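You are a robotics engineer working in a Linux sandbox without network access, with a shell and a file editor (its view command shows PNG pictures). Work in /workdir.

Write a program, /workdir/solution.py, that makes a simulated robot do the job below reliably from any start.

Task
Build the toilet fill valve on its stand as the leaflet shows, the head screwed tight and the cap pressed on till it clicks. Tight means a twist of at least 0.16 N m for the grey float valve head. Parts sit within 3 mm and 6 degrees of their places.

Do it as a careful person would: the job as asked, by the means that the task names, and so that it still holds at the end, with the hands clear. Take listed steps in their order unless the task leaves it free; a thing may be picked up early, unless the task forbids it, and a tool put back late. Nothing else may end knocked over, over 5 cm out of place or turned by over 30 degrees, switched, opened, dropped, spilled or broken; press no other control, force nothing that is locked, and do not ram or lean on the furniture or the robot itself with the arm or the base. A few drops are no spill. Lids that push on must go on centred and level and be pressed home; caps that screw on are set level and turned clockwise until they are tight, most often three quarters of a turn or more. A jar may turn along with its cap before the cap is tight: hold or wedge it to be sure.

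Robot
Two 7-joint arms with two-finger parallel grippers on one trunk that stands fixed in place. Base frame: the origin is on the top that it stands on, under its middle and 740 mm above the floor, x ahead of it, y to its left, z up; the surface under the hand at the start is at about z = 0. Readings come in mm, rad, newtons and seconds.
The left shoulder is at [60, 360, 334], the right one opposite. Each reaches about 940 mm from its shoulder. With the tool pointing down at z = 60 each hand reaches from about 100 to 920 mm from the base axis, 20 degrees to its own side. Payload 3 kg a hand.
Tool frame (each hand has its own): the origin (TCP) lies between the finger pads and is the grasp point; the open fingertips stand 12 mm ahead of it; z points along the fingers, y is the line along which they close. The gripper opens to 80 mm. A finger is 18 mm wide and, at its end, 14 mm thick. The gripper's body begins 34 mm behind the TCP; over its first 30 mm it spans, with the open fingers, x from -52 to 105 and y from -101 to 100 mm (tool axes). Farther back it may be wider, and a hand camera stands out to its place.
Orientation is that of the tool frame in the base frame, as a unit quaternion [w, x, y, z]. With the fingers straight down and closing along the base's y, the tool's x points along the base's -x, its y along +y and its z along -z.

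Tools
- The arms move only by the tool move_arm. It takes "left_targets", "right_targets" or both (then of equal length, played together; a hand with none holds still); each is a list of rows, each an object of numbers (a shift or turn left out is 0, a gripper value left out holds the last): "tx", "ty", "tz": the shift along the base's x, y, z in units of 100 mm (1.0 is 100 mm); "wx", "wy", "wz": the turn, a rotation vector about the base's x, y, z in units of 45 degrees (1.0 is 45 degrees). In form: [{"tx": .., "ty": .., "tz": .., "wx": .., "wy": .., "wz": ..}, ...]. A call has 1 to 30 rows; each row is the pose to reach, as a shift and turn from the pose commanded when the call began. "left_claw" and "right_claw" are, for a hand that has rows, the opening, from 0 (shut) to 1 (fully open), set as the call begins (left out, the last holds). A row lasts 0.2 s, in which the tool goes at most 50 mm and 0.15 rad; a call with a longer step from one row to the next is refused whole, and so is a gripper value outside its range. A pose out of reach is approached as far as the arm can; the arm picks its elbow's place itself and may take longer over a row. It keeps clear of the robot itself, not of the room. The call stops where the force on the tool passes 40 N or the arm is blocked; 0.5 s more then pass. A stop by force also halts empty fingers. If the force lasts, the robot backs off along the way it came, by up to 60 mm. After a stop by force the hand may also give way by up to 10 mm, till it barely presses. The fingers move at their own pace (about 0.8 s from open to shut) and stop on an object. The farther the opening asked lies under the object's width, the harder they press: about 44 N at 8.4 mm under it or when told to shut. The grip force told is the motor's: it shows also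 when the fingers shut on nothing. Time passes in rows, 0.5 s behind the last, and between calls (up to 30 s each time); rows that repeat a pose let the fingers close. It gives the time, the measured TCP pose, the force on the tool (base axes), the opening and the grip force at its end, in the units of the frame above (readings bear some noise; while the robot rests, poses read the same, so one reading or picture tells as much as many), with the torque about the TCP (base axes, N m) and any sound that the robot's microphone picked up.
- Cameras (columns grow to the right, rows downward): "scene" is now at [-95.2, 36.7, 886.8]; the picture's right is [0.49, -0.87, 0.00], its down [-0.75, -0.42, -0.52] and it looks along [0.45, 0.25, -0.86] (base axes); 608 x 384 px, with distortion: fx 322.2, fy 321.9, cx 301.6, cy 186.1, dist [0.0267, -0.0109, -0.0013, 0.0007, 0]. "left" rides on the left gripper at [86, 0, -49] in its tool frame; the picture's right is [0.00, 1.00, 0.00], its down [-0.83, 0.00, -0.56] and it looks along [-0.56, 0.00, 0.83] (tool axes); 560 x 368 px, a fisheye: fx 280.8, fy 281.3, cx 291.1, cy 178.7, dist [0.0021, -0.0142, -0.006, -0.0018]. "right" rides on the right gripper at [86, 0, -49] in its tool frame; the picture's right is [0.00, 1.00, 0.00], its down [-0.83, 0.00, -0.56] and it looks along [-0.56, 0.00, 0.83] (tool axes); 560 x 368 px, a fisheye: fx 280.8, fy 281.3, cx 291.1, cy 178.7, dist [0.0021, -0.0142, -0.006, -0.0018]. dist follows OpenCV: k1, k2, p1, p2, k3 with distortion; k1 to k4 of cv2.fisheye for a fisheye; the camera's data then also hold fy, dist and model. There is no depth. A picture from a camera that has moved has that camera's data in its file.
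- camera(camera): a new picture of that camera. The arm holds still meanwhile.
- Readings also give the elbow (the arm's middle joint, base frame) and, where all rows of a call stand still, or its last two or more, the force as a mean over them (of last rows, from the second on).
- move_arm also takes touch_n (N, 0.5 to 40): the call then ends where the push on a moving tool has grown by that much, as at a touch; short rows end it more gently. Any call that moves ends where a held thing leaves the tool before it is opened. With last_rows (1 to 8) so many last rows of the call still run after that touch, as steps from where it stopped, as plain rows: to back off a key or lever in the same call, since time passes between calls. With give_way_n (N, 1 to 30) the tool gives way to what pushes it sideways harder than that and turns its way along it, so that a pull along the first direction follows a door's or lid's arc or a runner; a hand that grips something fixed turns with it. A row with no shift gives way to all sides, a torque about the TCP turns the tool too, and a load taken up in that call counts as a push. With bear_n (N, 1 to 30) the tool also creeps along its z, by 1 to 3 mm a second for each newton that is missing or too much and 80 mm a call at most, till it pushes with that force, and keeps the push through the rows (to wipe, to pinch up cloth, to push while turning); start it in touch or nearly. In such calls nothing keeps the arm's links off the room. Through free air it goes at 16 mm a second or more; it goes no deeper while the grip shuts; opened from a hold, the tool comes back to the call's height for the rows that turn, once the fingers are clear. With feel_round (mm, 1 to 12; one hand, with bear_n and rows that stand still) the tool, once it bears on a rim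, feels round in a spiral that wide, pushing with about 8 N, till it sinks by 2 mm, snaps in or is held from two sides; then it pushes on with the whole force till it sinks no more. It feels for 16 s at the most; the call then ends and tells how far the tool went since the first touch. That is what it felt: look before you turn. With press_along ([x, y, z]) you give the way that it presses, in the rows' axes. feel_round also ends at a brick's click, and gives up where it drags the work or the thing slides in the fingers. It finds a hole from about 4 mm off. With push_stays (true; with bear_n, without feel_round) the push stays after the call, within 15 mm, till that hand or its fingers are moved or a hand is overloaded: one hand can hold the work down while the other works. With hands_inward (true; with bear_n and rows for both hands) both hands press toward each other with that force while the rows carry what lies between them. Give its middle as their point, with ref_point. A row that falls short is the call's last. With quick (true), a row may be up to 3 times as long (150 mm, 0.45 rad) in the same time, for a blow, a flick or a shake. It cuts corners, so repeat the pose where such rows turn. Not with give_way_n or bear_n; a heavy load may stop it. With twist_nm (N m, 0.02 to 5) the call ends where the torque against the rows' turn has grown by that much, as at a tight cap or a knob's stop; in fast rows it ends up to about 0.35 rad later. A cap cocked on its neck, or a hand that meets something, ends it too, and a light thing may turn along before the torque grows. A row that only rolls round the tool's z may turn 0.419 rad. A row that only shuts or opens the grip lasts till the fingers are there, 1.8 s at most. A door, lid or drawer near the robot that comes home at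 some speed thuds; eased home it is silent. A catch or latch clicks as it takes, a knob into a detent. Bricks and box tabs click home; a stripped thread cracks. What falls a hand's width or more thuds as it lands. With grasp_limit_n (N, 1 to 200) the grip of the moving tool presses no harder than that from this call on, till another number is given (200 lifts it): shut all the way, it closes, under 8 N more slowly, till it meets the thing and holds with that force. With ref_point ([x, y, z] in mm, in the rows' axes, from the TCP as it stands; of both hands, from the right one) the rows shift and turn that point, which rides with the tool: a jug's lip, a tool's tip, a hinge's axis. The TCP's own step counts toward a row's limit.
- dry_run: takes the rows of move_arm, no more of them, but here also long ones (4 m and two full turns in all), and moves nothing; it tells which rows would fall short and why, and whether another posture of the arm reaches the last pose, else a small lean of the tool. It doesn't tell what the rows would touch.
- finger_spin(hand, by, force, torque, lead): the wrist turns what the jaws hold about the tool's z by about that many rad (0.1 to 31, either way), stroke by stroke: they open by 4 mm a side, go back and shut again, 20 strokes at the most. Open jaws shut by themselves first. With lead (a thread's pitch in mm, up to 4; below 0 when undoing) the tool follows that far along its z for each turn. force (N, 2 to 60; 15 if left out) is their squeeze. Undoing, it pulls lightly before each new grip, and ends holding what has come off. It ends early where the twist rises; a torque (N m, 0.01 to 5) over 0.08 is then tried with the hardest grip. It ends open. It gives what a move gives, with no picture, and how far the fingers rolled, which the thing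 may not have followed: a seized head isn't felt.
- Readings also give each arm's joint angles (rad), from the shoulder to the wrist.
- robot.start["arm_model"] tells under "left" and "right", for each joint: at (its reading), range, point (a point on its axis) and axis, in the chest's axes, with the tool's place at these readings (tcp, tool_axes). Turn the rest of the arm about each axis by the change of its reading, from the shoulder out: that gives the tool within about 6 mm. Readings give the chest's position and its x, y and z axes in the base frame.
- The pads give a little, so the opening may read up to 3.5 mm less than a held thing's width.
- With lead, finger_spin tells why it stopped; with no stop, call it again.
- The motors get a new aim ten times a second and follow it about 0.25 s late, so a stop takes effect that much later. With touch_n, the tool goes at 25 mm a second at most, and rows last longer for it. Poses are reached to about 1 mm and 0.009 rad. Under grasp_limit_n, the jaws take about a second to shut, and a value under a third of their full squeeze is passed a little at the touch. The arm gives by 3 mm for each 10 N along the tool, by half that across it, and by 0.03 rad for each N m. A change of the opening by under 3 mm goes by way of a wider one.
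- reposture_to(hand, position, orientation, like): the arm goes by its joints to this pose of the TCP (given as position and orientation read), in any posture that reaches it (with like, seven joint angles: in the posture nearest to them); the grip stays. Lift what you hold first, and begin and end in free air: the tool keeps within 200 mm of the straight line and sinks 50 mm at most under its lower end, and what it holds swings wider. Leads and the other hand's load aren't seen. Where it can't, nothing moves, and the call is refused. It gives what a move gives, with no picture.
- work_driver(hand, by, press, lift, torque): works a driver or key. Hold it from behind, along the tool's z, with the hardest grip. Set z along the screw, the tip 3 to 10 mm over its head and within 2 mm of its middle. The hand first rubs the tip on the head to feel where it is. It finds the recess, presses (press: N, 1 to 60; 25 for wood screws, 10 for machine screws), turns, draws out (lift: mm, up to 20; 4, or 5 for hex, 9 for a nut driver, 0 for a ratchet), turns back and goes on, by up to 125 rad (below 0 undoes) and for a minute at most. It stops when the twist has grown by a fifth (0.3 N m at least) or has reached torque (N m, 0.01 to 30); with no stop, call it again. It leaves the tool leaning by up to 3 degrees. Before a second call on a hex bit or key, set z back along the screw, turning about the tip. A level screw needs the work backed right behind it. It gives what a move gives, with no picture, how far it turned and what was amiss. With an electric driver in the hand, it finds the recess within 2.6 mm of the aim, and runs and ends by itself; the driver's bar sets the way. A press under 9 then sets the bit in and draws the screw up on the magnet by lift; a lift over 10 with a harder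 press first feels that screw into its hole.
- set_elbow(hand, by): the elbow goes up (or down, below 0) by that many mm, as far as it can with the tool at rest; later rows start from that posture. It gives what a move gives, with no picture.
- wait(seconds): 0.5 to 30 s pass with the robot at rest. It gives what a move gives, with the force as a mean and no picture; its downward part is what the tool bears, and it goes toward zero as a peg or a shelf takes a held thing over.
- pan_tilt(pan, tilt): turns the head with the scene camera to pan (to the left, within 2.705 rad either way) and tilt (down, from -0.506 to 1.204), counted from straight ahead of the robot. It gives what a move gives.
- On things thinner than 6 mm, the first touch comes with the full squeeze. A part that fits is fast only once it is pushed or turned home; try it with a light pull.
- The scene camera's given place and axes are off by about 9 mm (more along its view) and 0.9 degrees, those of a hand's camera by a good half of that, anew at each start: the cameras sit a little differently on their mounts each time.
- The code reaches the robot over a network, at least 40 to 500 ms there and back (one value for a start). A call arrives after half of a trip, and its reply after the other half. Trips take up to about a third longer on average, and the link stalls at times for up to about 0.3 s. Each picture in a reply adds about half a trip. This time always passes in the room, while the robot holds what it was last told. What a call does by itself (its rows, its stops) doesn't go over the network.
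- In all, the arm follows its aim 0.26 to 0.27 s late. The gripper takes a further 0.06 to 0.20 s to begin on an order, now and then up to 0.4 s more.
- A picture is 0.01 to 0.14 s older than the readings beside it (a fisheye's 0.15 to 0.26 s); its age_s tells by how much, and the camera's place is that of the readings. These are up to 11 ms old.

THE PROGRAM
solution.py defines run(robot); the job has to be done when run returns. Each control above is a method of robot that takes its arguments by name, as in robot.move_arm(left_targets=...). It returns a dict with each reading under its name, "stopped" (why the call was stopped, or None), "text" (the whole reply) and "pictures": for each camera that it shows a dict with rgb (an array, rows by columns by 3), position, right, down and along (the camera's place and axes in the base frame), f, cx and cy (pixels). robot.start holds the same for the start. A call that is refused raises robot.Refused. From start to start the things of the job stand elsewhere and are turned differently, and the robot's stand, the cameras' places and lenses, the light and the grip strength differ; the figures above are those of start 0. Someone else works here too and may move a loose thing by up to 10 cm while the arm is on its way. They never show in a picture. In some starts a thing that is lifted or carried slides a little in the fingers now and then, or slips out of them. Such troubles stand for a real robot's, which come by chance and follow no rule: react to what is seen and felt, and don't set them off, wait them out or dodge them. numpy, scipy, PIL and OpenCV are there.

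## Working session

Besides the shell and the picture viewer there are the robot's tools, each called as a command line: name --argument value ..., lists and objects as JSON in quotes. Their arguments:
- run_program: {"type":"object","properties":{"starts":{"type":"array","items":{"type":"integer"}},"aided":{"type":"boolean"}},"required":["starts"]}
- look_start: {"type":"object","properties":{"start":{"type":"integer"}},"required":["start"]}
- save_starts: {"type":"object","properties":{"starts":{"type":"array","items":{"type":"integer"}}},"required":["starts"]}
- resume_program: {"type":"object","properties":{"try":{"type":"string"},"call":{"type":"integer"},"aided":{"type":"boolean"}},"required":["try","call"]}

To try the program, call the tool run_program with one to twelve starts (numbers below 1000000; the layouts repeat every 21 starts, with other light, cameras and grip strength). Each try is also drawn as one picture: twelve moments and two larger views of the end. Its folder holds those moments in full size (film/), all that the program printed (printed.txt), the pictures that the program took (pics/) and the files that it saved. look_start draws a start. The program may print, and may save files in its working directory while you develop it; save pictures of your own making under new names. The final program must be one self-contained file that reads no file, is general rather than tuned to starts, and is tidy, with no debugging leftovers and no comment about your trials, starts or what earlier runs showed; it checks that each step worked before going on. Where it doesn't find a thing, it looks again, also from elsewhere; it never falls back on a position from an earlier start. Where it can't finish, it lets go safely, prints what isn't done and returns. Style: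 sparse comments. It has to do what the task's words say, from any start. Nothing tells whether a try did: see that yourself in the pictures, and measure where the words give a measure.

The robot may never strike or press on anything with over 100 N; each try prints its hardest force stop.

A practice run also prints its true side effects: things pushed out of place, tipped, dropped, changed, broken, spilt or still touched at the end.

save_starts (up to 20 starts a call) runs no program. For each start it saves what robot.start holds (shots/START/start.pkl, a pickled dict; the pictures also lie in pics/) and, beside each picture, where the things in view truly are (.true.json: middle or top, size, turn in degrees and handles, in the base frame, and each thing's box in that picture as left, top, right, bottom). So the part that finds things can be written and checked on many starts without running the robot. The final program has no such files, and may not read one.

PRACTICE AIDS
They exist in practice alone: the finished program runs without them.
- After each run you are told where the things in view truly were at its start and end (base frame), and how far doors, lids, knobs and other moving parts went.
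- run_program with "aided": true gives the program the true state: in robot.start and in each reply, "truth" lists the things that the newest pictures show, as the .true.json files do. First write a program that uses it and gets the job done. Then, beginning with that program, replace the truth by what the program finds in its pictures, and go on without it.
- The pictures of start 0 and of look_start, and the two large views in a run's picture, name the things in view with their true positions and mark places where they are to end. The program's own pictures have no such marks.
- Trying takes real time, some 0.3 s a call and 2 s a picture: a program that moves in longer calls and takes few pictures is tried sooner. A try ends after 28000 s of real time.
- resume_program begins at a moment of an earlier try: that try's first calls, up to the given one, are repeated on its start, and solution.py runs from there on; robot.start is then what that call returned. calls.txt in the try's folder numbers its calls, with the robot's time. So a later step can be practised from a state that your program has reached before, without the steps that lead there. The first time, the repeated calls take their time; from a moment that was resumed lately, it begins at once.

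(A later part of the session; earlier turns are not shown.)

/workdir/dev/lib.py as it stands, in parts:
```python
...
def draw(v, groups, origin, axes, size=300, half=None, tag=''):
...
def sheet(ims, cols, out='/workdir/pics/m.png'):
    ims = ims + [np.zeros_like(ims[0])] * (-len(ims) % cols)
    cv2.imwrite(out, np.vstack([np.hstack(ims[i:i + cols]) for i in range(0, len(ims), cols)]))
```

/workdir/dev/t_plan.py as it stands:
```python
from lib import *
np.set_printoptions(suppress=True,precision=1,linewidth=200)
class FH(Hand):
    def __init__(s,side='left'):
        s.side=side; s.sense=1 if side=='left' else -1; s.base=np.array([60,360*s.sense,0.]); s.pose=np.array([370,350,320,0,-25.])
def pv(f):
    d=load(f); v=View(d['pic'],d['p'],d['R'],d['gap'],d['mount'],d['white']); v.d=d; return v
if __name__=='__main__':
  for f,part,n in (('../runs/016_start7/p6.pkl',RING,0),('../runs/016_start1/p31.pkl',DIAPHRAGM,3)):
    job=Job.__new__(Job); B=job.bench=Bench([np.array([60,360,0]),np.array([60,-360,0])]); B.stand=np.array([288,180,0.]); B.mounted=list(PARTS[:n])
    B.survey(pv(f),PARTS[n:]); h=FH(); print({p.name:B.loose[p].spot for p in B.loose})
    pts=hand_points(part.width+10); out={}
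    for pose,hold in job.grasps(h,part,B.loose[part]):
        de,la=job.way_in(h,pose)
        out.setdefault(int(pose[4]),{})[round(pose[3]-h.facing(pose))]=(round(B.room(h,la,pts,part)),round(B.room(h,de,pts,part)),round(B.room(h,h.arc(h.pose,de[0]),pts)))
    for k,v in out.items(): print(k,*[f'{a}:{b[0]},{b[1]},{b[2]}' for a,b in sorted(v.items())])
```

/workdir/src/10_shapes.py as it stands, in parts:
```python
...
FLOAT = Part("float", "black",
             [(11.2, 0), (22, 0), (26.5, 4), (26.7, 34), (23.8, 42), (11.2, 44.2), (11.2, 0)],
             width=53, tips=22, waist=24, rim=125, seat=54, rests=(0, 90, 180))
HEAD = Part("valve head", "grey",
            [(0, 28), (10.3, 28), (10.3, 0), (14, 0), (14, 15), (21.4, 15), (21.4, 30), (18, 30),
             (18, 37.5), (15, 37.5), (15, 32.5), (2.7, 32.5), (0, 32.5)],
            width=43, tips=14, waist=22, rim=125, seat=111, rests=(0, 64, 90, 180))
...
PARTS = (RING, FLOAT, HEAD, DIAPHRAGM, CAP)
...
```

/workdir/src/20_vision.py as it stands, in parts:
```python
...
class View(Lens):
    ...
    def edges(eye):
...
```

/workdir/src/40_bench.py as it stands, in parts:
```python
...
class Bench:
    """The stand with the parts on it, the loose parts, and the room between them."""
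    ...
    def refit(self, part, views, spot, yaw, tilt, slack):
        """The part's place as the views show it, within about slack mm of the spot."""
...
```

```bash
cd /workdir && cut -c1-260 runs/022_start2/log.txt | head -28; echo; grep -v -E "stroke|twist|survey" runs/022_start8/log.txt | cut -c1-170
```

```text
[26s p5] calibrate left [ 1.78 -7.34 -6.85 -0.26  0.08 -0.19] [288.03 180.14  -0.03] 0.77
[30s p6] survey ('lock ring', [198.0, 171.9], 0, 0.7) ('float', [388.8, 332.6], 0, 0.48) ('diaphragm', [170.1, 263.5], 0, 0.82) ('top cap', [336.0, 462.7], 0, 0.72) ('valve head', [398.8, 427.1], 0, 0.31)
[30s p6] plan left [198.04 171.86  15.14 -38.73  -8.  ] 33 16 0
[36s p7] near [197.83 171.44] 0 0.69 0.97 [([198.0, 171.0, 7.0], 0)]
Trouble: the left arm stopped on its way (stopped in row 5 (left hand): the force on the tool passed its limit at 40 N (the readings are from after the stop); the commanded pose is now the measured one).
[40s p7] recover [198.7 172.4  13.4] [ 377.8 -250.5  379. ]
[52s p8] survey ('lock ring', [197.9, 171.7], 0, 0.71) ('float', [388.7, 332.4], 0, 0.46) ('diaphragm', [169.8, 263.5], 0, 0.76) ('top cap', [336.3, 462.7], 0, 0.72) ('valve head', [399.3, 427.6], 0, 0.36)
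[52s p8] plan left [197.87 171.74  15.14 -38.78  -8.  ] 33 16 0
[59s p9] near [197.54 171.31] 0 0.68 0.98 [([198.0, 171.0, 7.0], 0)]
[67s p9] grip 33.2 [ 0.3 -0.5 -0.4] [ 0.06  0.09 -0.34] 0
[67s p10] in hand [ 0.57 -0.68  0.38] 0.63 1.0 33.2 (array([ 0.4, -0.4, -0. ]), 0)
[73s p11] in hand [ 0.11 -0.32 -0.11] 0.83 1.0 33.2 (array([0.3, 0.4, 0.4]), 0)
[82s p11] touched [  0.07  -0.03 113.3 ] [-1.1 -0.3 -0.1] False
[84s p11] set on [ 0.57 -0.23 83.8 ] [-0.8  0.4 -0.5] None
[94s p13] inspect lock ring [ 0.43  0.16 -0.14 -0.01 -0.35] 0.74 0.8 [([288.0, 180.0, 47.0], 0)]
[99s p14] survey ('float', [388.7, 332.3], 0, 0.43) ('diaphragm', [169.9, 263.1], 0, 0.88) ('top cap', [336.2, 462.4], 0, 0.8) ('valve head', [398.8, 426.3], 0, 0.29)
[99s p14] plan left [388.67 332.34  34.    -4.81   0.  ] 53 16 0
[104s p15] near [388.38 332.75] 0 0.57 0.62 [([389.0, 333.0, 22.0], 0)]
[110s p15] grip 53.3 [0.1 0.7 0.3] [-0.48  0.85  0.6 ] 0
[110s p16] in hand [ 0.3  -0.43  0.02] 0.67 0.72 53.3 (array([ 0.6, -0.6, -0.1]), 0)
Trouble: the float slipped out of the fingers.
[114s p16] recover [387.5 330.9 183.9] [ 378.1 -250.2  379.3]
[129s p18] inspect float [ 1.66 -1.4   1.55 -2.46 -1.76] 0.1 0.0 [([399.0, 378.0, 27.0], 90)]
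[133s p19] survey ('float', [398.7, 377.8], 90, 0.38) ('diaphragm', [169.8, 263.3], 0, 0.87) ('top cap', [336.3, 462.7], 0, 0.73) ('valve head', [399.1, 431.0], 0, 0.3)
[159s p23] calibrate right [ 1.44  4.84 -0.95  0.16 -0.27  0.02] [287.86 180.12   0.24] 0.78
Trouble: the float is out of reach.
[159s p23] recover [345.  640.  379.1] [288.7 176.8 185. ]
[175s p24] survey ('float', [398.3, 377.2], 90, 0.38) ('diaphragm', [169.9, 263.6], 0, 0.79) ('top cap', [336.1, 463.0], 0, 0.77) ('valve head', [398.7, 431.0], 0, 0.31)

[24s p5] calibrate left [-2.3  -4.62  6.76 -0.5   0.11 -0.64] [288.13 180.41   0.53] 0.66
[28s p6] plan left [302.74 297.76  15.14  15.62  -8.  ] 33 16 6
[35s p7] near [301.41 297.04] 0 0.54 0.68 [([302.0, 297.0, 7.0], 0)]
[42s p7] grip 33.2 [1.  0.4 1. ] [-0.41  0.46 -0.64] 0
[42s p8] in hand [ 1.71 -1.36  0.64] 0.45 0.98 33.2 (array([ 0.8,  0.4, -0. ]), 0)
[49s p9] in hand [0.9  1.25 1.33] 0.57 1.0 33.1 (array([ 0.7, -0.3, -1.6]), 1)
[49s p9] SLID [-0.82  2.61  0.7 ]
[56s p9] touched [ -0.02  -0.48 112.79] [ 0.7 -1.1  0.8] False
[58s p9] set on [ 0.4  -0.48 79.39] [-0.3 -0.2  0.4] None
[67s p11] inspect lock ring [-0.07  0.2  -1.56  0.83 -0.25] 0.64 0.79 [([288.0, 180.0, 47.0], 0)]
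[72s p12] plan left [394.36 222.5   34.   -22.35   0.  ] 53 16 0
[77s p13] near [392.35 221.13] 0 0.62 0.87 [([393.0, 220.0, 22.0], 0)]
[84s p13] grip 52.8 [-0.3  0.5  0.2] [-0.15 -0.33  0.4 ] 0
[84s p14] in hand [ 0.18  0.2  -1.34] 0.46 0.75 52.8 (array([ 0.8, -0.8, -0.1]), 0)
[90s p15] in hand [-0.22  5.57  0.17] 0.36 0.47 52.7 (array([ 0.7, -0.4, -5.3]), 0)
[90s p15] SLID [-0.4   5.37  1.51]
[97s p15] touched [ -0.51  -0.14 112.72] [-1.9  1.1  0.4] False
[100s p15] set on [-1.29 -0.76 57.02] [-1.2  2.9 -0.8] None
[109s p17] inspect float [ 0.31  0.22 -0.58  0.1  -0.44] 0.39 0.57 [([288.0, 180.0, 76.0], 0)]
[114s p18] plan left [379.95 385.77  26.     4.61   0.  ] 43 16 0
[118s p19] near [379.32 384.65] 0 0.53 0.67 [([380.0, 384.0, 19.0], 0)]
[126s p19] grip 42.7 [-0.2 -0.4  0.2] [-0.62  0.55 -0.4 ] 0
[126s p20] in hand [ 0.43 -0.13  0.87] 0.38 0.6 42.7 (array([ 0.7, -0.3,  0.2]), 0)
[132s p21] in hand [ 0.31  7.78 -0.35] 0.38 0.48 42.5 (array([ 0.6, -0.4, -7.3]), 0)
[132s p21] SLID [-0.12  7.91 -1.21]
[140s p21] touched [ -0.06  -0.27 116.69] [-0.2  0.7 -1.2] True
[140s p21] set on [ -0.06  -0.27 116.69] [-0.2  0.7 -1.2] stopped in row 10 (left hand): the force on the tool changed by as muc
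[288s p23] inspect valve head [ 0.73  0.24 -0.91  0.13 -1.77] 0.42 0.7 [([288.0, 180.0, 130.0], 0)]
[292s p24] plan left [250.01 359.71  21.52 -15.09 -16.  ] 11 16 2
[297s p25] near [249.68 359.15] 0 0.75 1.0 [([250.0, 359.0, 10.0], 0)]
[303s p25] grip 11.4 [-0.6 -0.4 -1.7] [ 0.42 -0.25 -0.52] 0
[303s p26] in hand [ 2.03 -1.74 -1.73] 0.66 1.0 11.4 (array([ 0.3, -0.1,  0.5]), 0)
[309s p27] in hand [ 1.27  2.51 -0.47] 0.56 1.0 11.4 (array([ 0.3,  0.5, -2.7]), 0)
[309s p27] SLID [-0.76  4.25  1.26]
[316s p27] touched [  0.71  -0.45 141.76] [-0.1 -0.4 -0.3] True
[316s p27] set on [  0.71  -0.45 141.76] [-0.1 -0.4 -0.3] stopped in row 8 (left hand): the force on the tool changed by as much
[325s p29] inspect diaphragm [ 1.09  0.06 -0.82 -0.03 -3.1 ] 0.51 0.77 [([288.0, 180.0, 153.0], 0)]
[331s p30] plan left [376.06 511.55  19.    25.62   0.  ] 43 16 0
[336s p31] near [376.39 509.83] 0 0.72 1.0 [([378.0, 509.0, 14.0], 0)]
[342s p31] grip 43.3 [-1.1 -0.3 -0.8] [-0.39 -0.13  0.  ] 0
[342s p32] in hand [-0.77  0.69 -0.97] 0.43 0.54 43.3 (array([0.6, 0.1, 0.3]), 0)
[350s p33] in hand [-2.46  8.01  2.87] 0.18 0.21 42.7 (array([  0.6,   0.4, -14.9]), 1)
[353s p33] SOUND heard: snap
[357s p33] SOUND heard: pop
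[357s p33] touched [  0.45  -0.18 150.8 ] [ 0.7 -2.2  0.3] True
[358s p33] SOUND heard: snap
[358s p33] felt [  0.46  -0.54 150.8 ] [-0.1 -0.4  1. ] stopped in row 5 (left hand): it sank and bears again, or is held from
[361s p33] SOUND heard: pop
[363s p33] touched [  0.97  -0.41 152.1 ] [-2.4 -6.1 -1.7] True
[366s p33] SOUND heard: snap
[366s p33] felt [  0.68  -0.7  151.  ] [-1.5 -0.2  1.1] stopped in row 5 (left hand): it sank and bears again, or is held from
[367s p33] SOUND heard: pop
[371s p33] touched [ -0.73  -0.17 152.9 ] [ 3.8 -0.4  0.7] True
[374s p33] SOUND heard: snap
[374s p33] felt [  0.18  -0.31 150.7 ] [ 0.1 -0.4  0.7] stopped in row 5 (left hand): it sank and bears again, or is held from
Trouble: the top cap does not go on.
[374s p33] recover [288.3 180.1 169.7] [ 379.7 -250.5  381. ]
[377s p33] SOUND heard: pop
[377s p34] in hand [ 1.22 10.14 -2.02] 0.57 1.0 42.7 (array([-1. ,  0.1, -8.9]), 0)
[377s p34] SLID [ 1.99  9.45 -1.05]
[377s p34] plan left [308.19 503.29  28.45  30.    -0.88] 43 16 0
[388s p34] put down [-0.29 -0.09  0.75] None
[403s p36] inspect top cap [ 2.85 -2.54  6.6  -3.11 -3.26] 0.1 0.0 [([309.0, 503.0, 14.0], 0)]
[409s p37] plan left [307.17 504.54  19.    30.32   0.  ] 43 16 0
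[416s p38] near [308.68 503.38] 0 0.05 0.0 [([375.0, 428.0, 14.0], 0)]
Trouble: the top cap is no longer where it was seen.
[416s p38] recover [307.9 504.5  63.7] [ 380.2 -250.   381.4]
[426s p39] plan left [373.63 429.96  19.    12.58   0.  ] 43 16 0
[431s p40] near [373.76 428.15] 0 0.65 1.0 [([375.0, 428.0, 14.0], 0)]
[438s p40] grip 43.5 [0.5 0.2 0.1] [-0.46 -0.65  0.2 ] 0
[438s p41] in hand [-0.03 -0.04 -1.65] 0.41 0.52 43.5 (array([0.1, 0.4, 0.3]), 0)
[445s p42] in hand [-0.72  0.82 -0.81] 0.48 0.78 43.5 (array([ 0.6, -0.5, -0.1]), 0)
[452s p42] touched [  0.07   0.13 147.1 ] [ 0.2 -0.9 -0.1] True
[454s p42] SOUND heard: snap
[454s p42] felt [ -0.42  -0.09 141.  ] [-0.7  0.   0.9] stopped in row 5 (left hand): it sank and bears again, or is held from
[457s p42] set on [ -0.08  -0.4  140.01] [-4.3  3.7 19.9] None
[468s p44] inspect top cap [-0.21 -0.25 -0.9  -0.48 -0.75] 0.57 0.97 [([288.0, 180.0, 155.0], 0)]
The fill valve is built.
```

```bash
cd /workdir && grep -v -E "stroke|twist" runs/022_start9/log.txt | sed -n '22,90p' | cut -c1-200; echo; grep -A8 -B4 slipped runs/022_start5/log.txt | cut -c1-200
```

```text
[125s p19] near [405.5  392.37] 0 0.49 0.38 [([406.0, 392.0, 19.0], 0)]
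[132s p19] grip 43.1 [-0.2  0.5  0.2] [0.3  0.13 0.2 ] 0
[132s p20] in hand [ 0.47 -0.25  0.39] 0.46 0.51 43.1 (array([ 0.5, -0.5,  0.2]), 0)
Trouble: the valve head slipped out of the fingers.
[136s p20] recover [405.  392.  158.2] [ 379.3 -251.8  380. ]
[151s p22] inspect valve head [ 1.51 -2.32  5.71 -4.15 -2.18] 0.09 0.0 [([401.0, 352.0, 19.0], 180)]
[156s p23] survey ('diaphragm', [185.2, 255.7], 0, 0.83) ('top cap', [398.5, 503.7], 0, 0.77) ('valve head', [400.6, 351.4], 180, 0.48)
[156s p23] plan left [400.63 351.44  15.5   -1.44   0.  ] 42.8 16 6
[167s p24] near [400.74 351.95] 0 0.35 0.47 [([401.0, 352.0, 19.0], 180)]
[174s p24] grip 43.2 [ 0.2 -0.4  0.5] [-0.04 -0.75 -0.5 ] None
Trouble: the valve head slipped out of the fingers.
[177s p24] recover [399.9 352.5 100.9] [ 379.7 -251.4  380.1]
[192s p26] inspect valve head [ 1.14 -2.83  6.24 -5.35 -2.91] 0.1 0.0 [([400.0, 353.0, 19.0], 180)]
[197s p27] survey ('diaphragm', [185.1, 255.5], 0, 0.84) ('top cap', [398.3, 503.6], 0, 0.81) ('valve head', [400.0, 352.0], 180, 0.47)
[197s p27] plan left [399.98 352.04  15.5   -1.34   0.  ] 42.8 16 6
[207s p28] near [399.61 352.86] 0 0.37 0.43 [([400.0, 353.0, 19.0], 180)]
[215s p28] grip 43.3 [-0.3 -0.4  0.8] [ 0.19 -0.36  0.7 ] None
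[219s p28] plan left [345.   360.    16.2    0.     0.11] 42.8 16 0
[228s p28] put down [-0.3 -2.1  0.6] None
[237s p29] survey ('diaphragm', [185.5, 254.9], 0, 0.86) ('top cap', [399.2, 503.8], 0, 0.81) ('valve head', [345.6, 356.2], 0, 0.41)
[237s p29] plan left [345.6  356.23  26.    -0.76   0.  ] 43 16 0
[248s p30] near [341.67 358.26] 0 0.28 0.53 [([345.0, 358.0, 19.0], 180)]
Trouble: the valve head is no longer where it was seen.
[248s p30] recover [348.1 356.2  70.8] [ 379.8 -251.4  380.1]
[259s p31] survey ('diaphragm', [185.8, 255.1], 0, 0.86) ('top cap', [399.5, 503.5], 0, 0.8) ('valve head', [347.0, 357.5], 180, 0.41)
[259s p31] plan left [346.95 357.53  16.97 -75.49  33.  ] 42.8 16 1
[271s p32] near [345.7  356.81] 0 0.37 0.65 [([345.0, 358.0, 19.0], 180)]
[278s p32] grip 43.1 [-0.1  0.   0.3] [0.3  0.19 0.33] -180
[282s p32] plan left [277.39 544.31  21.83 -50.   -55.  ] 42.8 16 1
[293s p32] put down [ 0.21 -0.21  0.17] None
[304s p33] survey ('diaphragm', [185.6, 255.0], 0, 0.82) ('top cap', [399.2, 503.4], 0, 0.79) ('valve head', [275.0, 547.5], 180, 0.36)
[304s p33] plan left [275.04 547.47  16.97 116.08  33.  ] 42.8 16 1
[319s p34] near [271.05 555.34] 0 0.21 0.28 [([277.0, 541.0, 22.0], 90)]
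Trouble: the valve head is no longer where it was seen.
[319s p34] recover [285.8 525.4  55. ] [ 379.8 -251.4  380.1]
[331s p35] survey ('top cap', [397.9, 503.6], 0, 0.7) ('valve head', [277.0, 537.2], 64, 0.27)
[331s p35] plan left [276.62 540.11  22.3  -82.32  12.  ] 42.8 16 0
[344s p36] near [275.13 539.56] 94.93 0.36 0.73 [([277.0, 541.0, 22.0], 90)]
[351s p36] grip 44.3 [-0.2 -0.3 -1.2] [ 0.16  0.15 -0.  ] -64
[351s p37] in hand [ 0.26  0.25 -2.67] 0.4 0.72 44.3 (array([ 1.8, -0.6,  1.1]), 91)
[356s p38] in hand [ 0.36 -0.07 -0.97] 0.4 0.77 44.3 (array([ 2.5, -0.6,  1.2]), 91)
[356s p38] plan left [345.   359.94  22.11  90.   -52.3 ] 42.8 16 0
[370s p38] put down [0.1  0.46 5.69] stopped in row 5 (left hand): the force on the tool changed by as much as was asked; the commanded pose now lies on the row's line, as far along as the tool got
[379s p39] survey ('top cap', [397.6, 503.9], 0, 0.76) ('valve head', [354.8, 355.8], 64, 0.64)
[379s p39] plan left [357.05 354.01  22.3  -38.72 -32.  ] 42.8 16 0
[389s p40] near [355.85 356.51] 323.08 0.44 0.81 [([355.0, 356.0, 21.0], 67)]
[397s p40] grip 43.3 [-0.3 -0.4  0. ] [ 1.07  0.02 -0.7 ] 64
[397s p41] in hand [ 0.76  0.71 -0.44] 0.41 0.75 43.3 (array([-0.2,  0. ,  0.1]), 66)
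[401s p42] in hand [4.01 2.27 3.64] 0.42 0.62 43.3 (array([-0.6,  0.7, -0.1]), 66)
[401s p42] SLID [3.25 1.56 4.08]
[401s p42] plan left [345.   355.75  24.01 -90.    36.13] 42.8 16 0
[411s p42] put down [-0.5  -0.55 -0.11] stopped in row 6 (left hand): the force on the tool changed by as much as was asked; the commanded pose now lies on the row's line, as far along as the tool got
[422s p43] survey ('top cap', [397.7, 503.7], 0, 0.74) ('valve head', [344.2, 357.0], 0, 0.59)
[422s p43] plan left [344.17 356.97  26.    -0.61   0.  ] 43 16 0
[433s p44] near [343.95 356.49] 0 0.58 0.67 [([344.0, 356.0, 19.0], 0)]
[440s p44] grip 43.0 [ 0.6  0.1 -0.8] [-0.25  0.21 -0.2 ] 0
[440s p45] in hand [ 0.66 -0.1   0.61] 0.48 0.64 43.0 (array([0.1, 0.3, 0.2]), 0)
[447s p46] in hand [ 0.73 -0.08 -0.73] 0.48 0.65 43.0 (array([-0.1,  0.5,  0.4]), 0)
[455s p46] touched [  0.35  -0.23 122.4 ] [ 0.2  0.4 -0.4] True
[460s p46] felt [ -0.37  -0.34 117.  ] [-0.9 -0.2 -0.2] stopped in row 5 (left hand): it sank and bears again, or is held from
[460s p46] set on [ -0.37  -0.34 117.  ] [-0.9 -0.2 -0.2] stopped in row 5 (left hand): it sank and bears again, or is held from
[615s p48] inspect valve head [ 0.1  -0.24 -0.05 -0.74 -0.97] 0.56 0.67 [([288.0, 180.0, 130.0], 0)]
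[619s p49] survey ('diaphragm', [184.9, 255.7], 0, 0.81) ('top cap', [398.1, 503.6], 0, 0.75)
[644s p53] calibrate right [ 4.47  2.33  1.77 -0.46  0.43 -0.64] [288.27 179.89   0.44] 0.68
[644s p53] plan right [184.9  255.66  21.11 168.53  12.  ] 11 16 1
[652s p54] near [183.96 255.06] 0 0.78 0.98 [([184.0, 255.0, 10.0], 0)]
[660s p54] grip 10.9 [-0.3  0.3 -0.5] [-0.16  0.74  0.59] 0
[660s p55] in hand [-0.49 -0.53 -0.28] 0.69 1.0 10.9 (array([0.9, 0.2, 0.5]), 1)
[664s p56] in hand [-0.62 -0.55  0.37] 0.67 1.0 10.9 (array([0.9, 0.3, 0.2]), 1)

[34s p7] near [200.62 286.74] 0 0.73 0.95 [([201.0, 288.0, 7.0], 0)]
[40s p7] grip 32.7 [0.  0.3 0.5] [0.08 0.56 0.55] 0
[40s p8] in hand [ 0.32 -0.71  0.16] 0.65 1.0 32.7 (array([ 0.5, -0.2, -0. ]), 0)
[45s p8] SOUND heard: thud
Trouble: the lock ring slipped out of the fingers.
[45s p8] recover [288.3 197.  186.6] [ 379.8 -251.2  379.1]
[58s p10] inspect lock ring [  1.05  -3.77   2.34 -20.82  -6.35] 0.17 0.0 [([200.0, 272.0, 7.0], 0)]
[64s p11] survey ('lock ring', [199.8, 273.3], 0, 0.7) ('float', [390.6, 278.4], 0, 0.68) ('diaphragm', [368.2, 355.8], 0, 0.82) ('top cap', [339.3, 491.2], 0, 0.81) ('valve head', [389.9, 417.6], 0, 
[64s p11] plan left [199.82 273.31  16.98  28.2  -40.  ] 33 16 6
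[70s p12] near [199.77 271.71] 0 0.79 0.97 [([200.0, 272.0, 7.0], 0)]
[75s p12] grip 32.8 [-0.3  0.  -0.3] [ 0.43 -0.21 -0.38] 0
[75s p13] in hand [ 0.58 -0.86  0.31] 0.75 0.98 32.8 (array([ 0.1,  0.6, -0. ]), 0)
[82s p14] in hand [ 0.59 -0.59  0.15] 0.79 1.0 32.8 (array([-0.4,  0. ,  0.5]), 0)
```

```bash
cd /workdir/dev && cat > t_hyp.py <<'E'
from t_plan import *
import time
B=Bench([np.array([60,360,0])]); B.stand=np.array([288,180,0.]); B.mounted=list(PARTS[:2])
def truth(v,part):
    return [x for x in v.d['truth'] if part.name in x['name'] and (part is not FLOAT or 'black' in x['name'])][0]
ims=[]
for n in (23,24,29,30,32,33,34,36,39,40,43,44):
    v=pv(f'../runs/022_start9/p{n}.pkl'); t=truth(v,HEAD); spot=np.array(t['centre'][:2]); res={}
    for tilt in HEAD.rests:
        qs=[B.refit(HEAD,[v],spot,yaw,tilt,5) for yaw in (range(0,360,30) if tilt%180 else (0,))]
        res[tilt]=max(qs,key=lambda q:q.fit)
    print(n,t['tilt'],t['yaw'],*[f'| {k}: {q.fit:.2f} {q.fill:.2f} y{q.yaw:.0f}' for k,q in res.items()])
    q=res[min(res,key=lambda k:abs(k-t['tilt']))]
    ims.append(draw(v,[HEAD.edges((v.eye-q.foot)@q.axes)],q.foot,q.axes,300,tag=f'{n} {t["tilt"]}'))
sheet(ims,4)
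E
python3 t_hyp.py
```

```text
23 180 107.0 | 0: 0.49 0.79 y0 | 64: 0.43 0.70 y184 | 90: 0.42 0.72 y328 | 180: 0.59 0.82 y0
24 180 107.0 | 0: 0.25 0.32 y0 | 64: 0.26 0.47 y174 | 90: 0.27 0.53 y202 | 180: 0.35 0.47 y0
29 180 110.0 | 0: 0.46 0.83 y0 | 64: 0.48 0.69 y257 | 90: 0.44 0.53 y239 | 180: 0.60 0.69 y0
30 180 110.0 | 0: 0.30 0.49 y0 | 64: 0.29 0.60 y175 | 90: 0.25 0.63 y203 | 180: 0.39 0.70 y0
32 180 110.0 | 0: 0.22 0.17 y0 | 64: 0.23 0.17 y19 | 90: 0.27 0.22 y114 | 180: 0.37 0.65 y0
33 90 -140.0 | 0: 0.51 0.67 y0 | 64: 0.51 0.59 y209 | 90: 0.62 0.60 y134 | 180: 0.49 0.67 y0
34 90 -140.0 | 0: 0.25 0.29 y0 | 64: 0.27 0.29 y301 | 90: 0.29 0.34 y139 | 180: 0.20 0.15 y0
36 90 -140.0 | 0: 0.30 0.63 y0 | 64: 0.33 0.73 y87 | 90: 0.51 0.85 y129 | 180: 0.26 0.48 y0
39 67 74.0 | 0: 0.40 0.71 y0 | 64: 0.74 0.86 y321 | 90: 0.38 0.72 y66 | 180: 0.39 0.79 y0
40 67 74.0 | 0: 0.21 0.56 y0 | 64: 0.44 0.81 y323 | 90: 0.30 0.65 y323 | 180: 0.19 0.37 y0
43 0 44.0 | 0: 0.63 0.94 y0 | 64: 0.47 0.76 y95 | 90: 0.41 0.72 y88 | 180: 0.52 0.96 y0
44 0 44.0 | 0: 0.59 0.67 y0 | 64: 0.29 0.56 y178 | 90: 0.30 0.77 y26 | 180: 0.29 0.39 y0
```

View /workdir/pics/m.png

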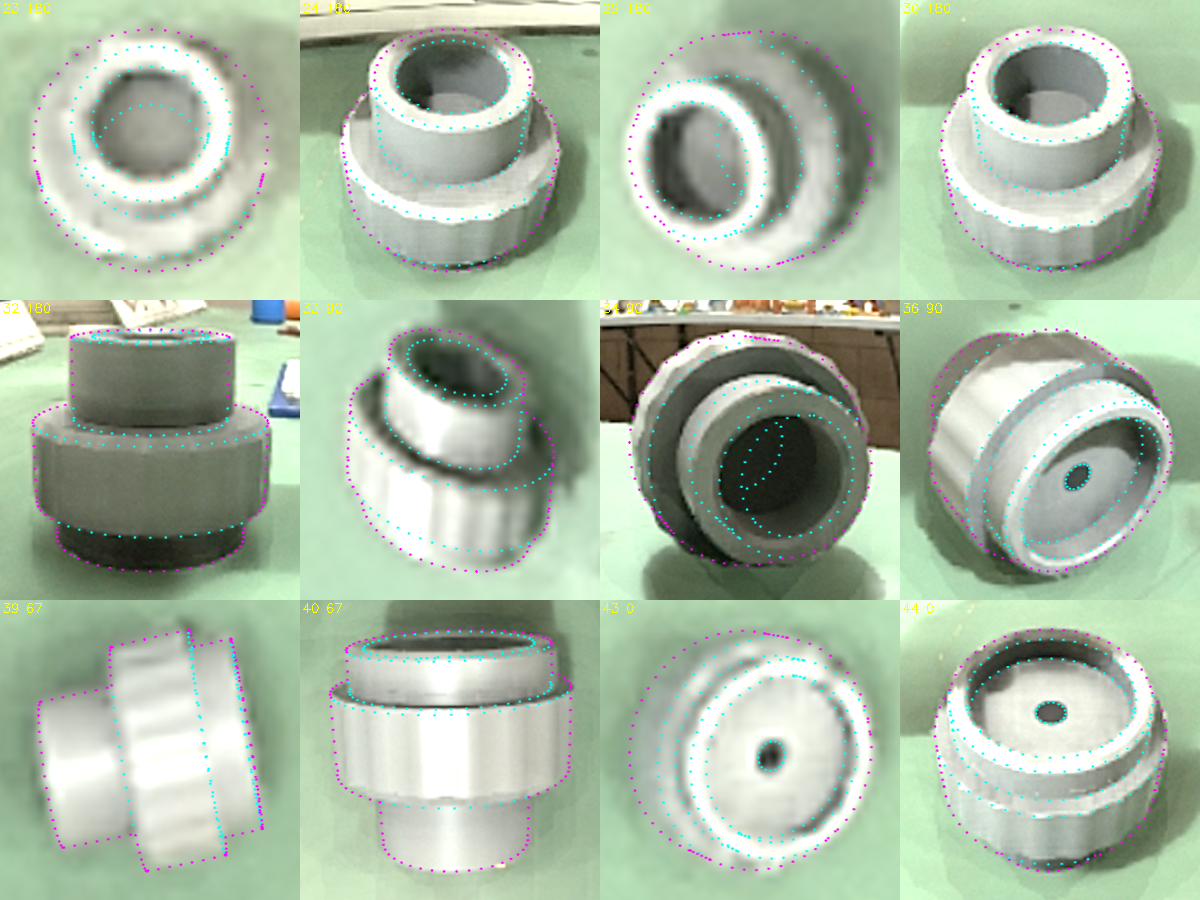

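```bash
cd /workdir && ls . src dev && wc -l src/* && cat src/10_shapes.py
```

```text
.:
dev
pics
runs
shots
solution.py
src
start0

dev:
ba.py
base.py
cal012.pkl
cal012b.pkl
cam.py
crop.py
dbg.py
drysum.py
layouts.py
lib.py
mk.py
mont.py
ortho.py
p003.npy
prof
resume.py
src_v1
t_bench.py
t_cal.py
t_det.py
t_det2.py
t_hyp.py
t_ly.py
t_maps.py
t_near.py
t_near2.py
t_over.py
t_plan.py
t_prof.py
t_rcal.py
t_side.py
t_spots.py
t_stand.py
t_tint.py
x_aim.py
x_lean.py
x_post.py
x_right.py
x_run.py
x_seal.py

src:
10_shapes.py
20_vision.py
30_hand.py
40_bench.py
50_job.py
  156 src/10_shapes.py
  269 src/20_vision.py
  157 src/30_hand.py
  143 src/40_bench.py
  462 src/50_job.py
 1187 total
"""Builds the toilet fill valve: lock ring, float, head, diaphragm and cap, in that order.

Lengths are in mm. A hand's pose is (x, y, z, yaw, pitch), its angles in degrees: at 0, 0 the
fingers point down and the camera looks ahead; a positive pitch lowers the camera.
"""
from contextlib import suppress

import cv2
import numpy as np
from scipy.optimize import least_squares
from scipy.spatial.transform import Rotation

UP = np.array([0.0, 0.0, 1.0])
FLAT = np.array([1.0, 1.0, 0.0])


class Trouble(Exception):
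    """A step did not go as it should."""


class Slipped(Trouble):
    """The part is no longer in the fingers."""


def unit(v):
    return v / (np.linalg.norm(v, axis=-1, keepdims=True) + 1e-12)


def ramp(v, low, high):
    return np.clip((v - low) / (high - low), 0, 1)


def wrap(angle):
    return (angle + 180) % 360 - 180


def bearing(v):
    return np.degrees(np.arctan2(v[1], v[0]))


def heading(angle):
    return np.array([np.cos(np.radians(angle)), np.sin(np.radians(angle)), 0.0])


def turn(vector):
    return cv2.Rodrigues(np.asarray(vector, float))[0]


def frame(yaw, pitch):
    """Axes of a thing that is turned about the vertical and then tipped about its own y."""
    return turn(UP * np.radians(yaw)) @ turn([0, np.radians(pitch), 0])


def tool_axes(yaw, pitch):
    return frame(yaw, 180 - pitch)


def tilt_of(axes):
    return np.degrees(np.arccos(np.clip(axes[2, 2], -1, 1)))


def box_corners(low, high):
    return np.array(np.meshgrid(*zip(low, high))).reshape(3, -1).T


class Lathed:
    """A round thing, given by its profile of (radius, height) points."""

    def __init__(self, profile):
        self.profile = np.array(profile, float)
        self.radius, self.height = self.profile.max(0)
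        self.r0, self.z0 = self.profile[:-1].T
        dr, dz = np.diff(self.profile, axis=0).T
        self.dz = np.where(dz == 0, 1e-3, dz)
        self.slope = dr / self.dz

    def depth(self, eye, points):
        """Distance from the eye to the thing along the rays through the points."""
        d = unit(points - eye)
        r = self.r0 + self.slope * (eye[2] - self.z0)
        k = self.slope * d[:, 2:]
        a = (d[:, :2] ** 2).sum(1)[:, None] - k * k
        b = (d[:, :2] @ eye[:2])[:, None] - r * k
        square = b * b - a * (eye[:2] @ eye[:2] - r * r)
        root = np.sqrt(np.abs(square))
        t = np.stack([-b - root, -b + root]) / (a + 1e-15)
        along = (eye[2] + t * d[:, 2:] - self.z0) / self.dz
        return np.where((square > 0) & (along >= 0) & (along <= 1) & (t > 0), t, np.inf).min((0, 2))

    def edges(self, eye):
        """Visible edge points, their outward normals, and which of them lie on the outline."""
        start, reach = np.arctan2(eye[1], eye[0]), np.hypot(*eye[:2]) + 1e-6
        points, tangents = [], []
        for r, z in self.profile[self.profile[:, 0] > 0]:
            a = start + np.linspace(0, 2 * np.pi, int(12 + 2 * r), endpoint=False)
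            points.append(np.c_[r * np.cos(a), r * np.sin(a), z + 0 * a])
            tangents.append(np.c_[-np.sin(a), np.cos(a), 0 * a])
        for r, z, dz, k in zip(self.r0, self.z0, self.dz, self.slope):
            cosine = (r + k * (eye[2] - z)) / reach
            if abs(cosine) < 1 and abs(dz) > 3:
                s = np.linspace(0, dz, int(abs(dz) / 2.5) + 2)[1:-1, None]
                for a in start + np.arccos(cosine) * np.array([1, -1]):
                    out = np.array([np.cos(a), np.sin(a), 0])
                    points.append(out * r + UP * z + s * (out * k + UP))
                    tangents.append(out * k + UP + 0 * s)
        points, tangents = np.vstack(points), np.vstack(tangents)
        normals = unit(np.cross(tangents, points - eye))
        one, other = (self.depth(eye, points + s * normals) for s in (0.25, -0.25))
        normals[other > one] *= -1
        far = np.maximum(one, other)
        seen = far > np.linalg.norm(points - eye, axis=1) - 0.7
        return points[seen], normals[seen], np.isinf(far[seen])


class Part(Lathed):
    def __init__(self, name, colour, profile, width, tips, waist, rim, seat, rests):
        super().__init__(profile)
        self.name, self.colour = name, colour
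        self.outline = "grey" if colour == "black" else colour  # gloss makes black look grey
        self.width = width  # where it is gripped when upright
        self.tips = tips    # height of the fingertips over its foot when it is gripped upright
        self.waist = waist  # height of the TCP over its foot when it is gripped otherwise
        self.rim = rim      # height of the edge that its foot has to pass on the way to its seat
        self.seat = seat    # height of its foot in the finished valve
        self.rests = rests  # tilts at which it can lie on the bench

    def lying(self, x, y, yaw, tilt):
        """Foot and axes of the part at rest on the bench with its middle over x, y."""
        axes = frame(yaw, tilt)
        r, z = self.profile.T
        lowest = (z * axes[2, 2] - r * abs(axes[2, 0])).min()
        return np.array([x, y, -lowest]) - axes[:, 2] * FLAT * self.height / 2, axes


RING = Part("lock ring", "yellow",
            [(11.5, 0), (16.4, 0), (16.4, 14), (11.5, 14), (10.3, 12.7), (10.3, 1.3), (11.5, 0)],
            width=33, tips=2, waist=7, rim=125, seat=40, rests=(0, 90))
FLOAT = Part("float", "black",
             [(11.2, 0), (22, 0), (26.5, 4), (26.7, 34), (23.8, 42), (11.2, 44.2), (11.2, 0)],
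             width=53, tips=22, waist=24, rim=125, seat=54, rests=(0, 90, 180))
HEAD = Part("valve head", "grey",
            [(0, 28), (10.3, 28), (10.3, 0), (14, 0), (14, 15), (21.4, 15), (21.4, 30), (18, 30),
             (18, 37.5), (15, 37.5), (15, 32.5), (2.7, 32.5), (0, 32.5)],
            width=43, tips=14, waist=22, rim=125, seat=111, rests=(0, 64, 90, 180))
DIAPHRAGM = Part("diaphragm", "red",
                 [(0, 0), (13.7, 0), (14.4, 0.7), (14.4, 4.2), (5.7, 4.5), (5.7, 18), (5, 19), (0, 19)],
                 width=11, tips=7.5, waist=2, rim=148.5, seat=143.5, rests=(0, 121, 180))
CAP = Part("top cap", "teal",
           [(0, 24), (18.5, 24), (18.5, 0), (21.4, 0), (21.4, 25), (19, 27.3), (0, 27.3)],
           width=43, tips=7, waist=14, rim=148.5, seat=141, rests=(0, 90, 180))
PARTS = (RING, FLOAT, HEAD, DIAPHRAGM, CAP)

STEM = Lathed([(20, 9), (20, 14), (13.5, 14), (13.5, 40), (9.9, 40), (9.9, 123.1), (8.5, 125), (5.8, 125),
               (5.8, 60), (0, 60)])
BASE_PLATE = (42.1, 62.2, 1.9, 2.9)  # half sizes, heights of the near and far edges
WHITE_PLATE = (37.9, 43.9, 7.2, 7.4)
```

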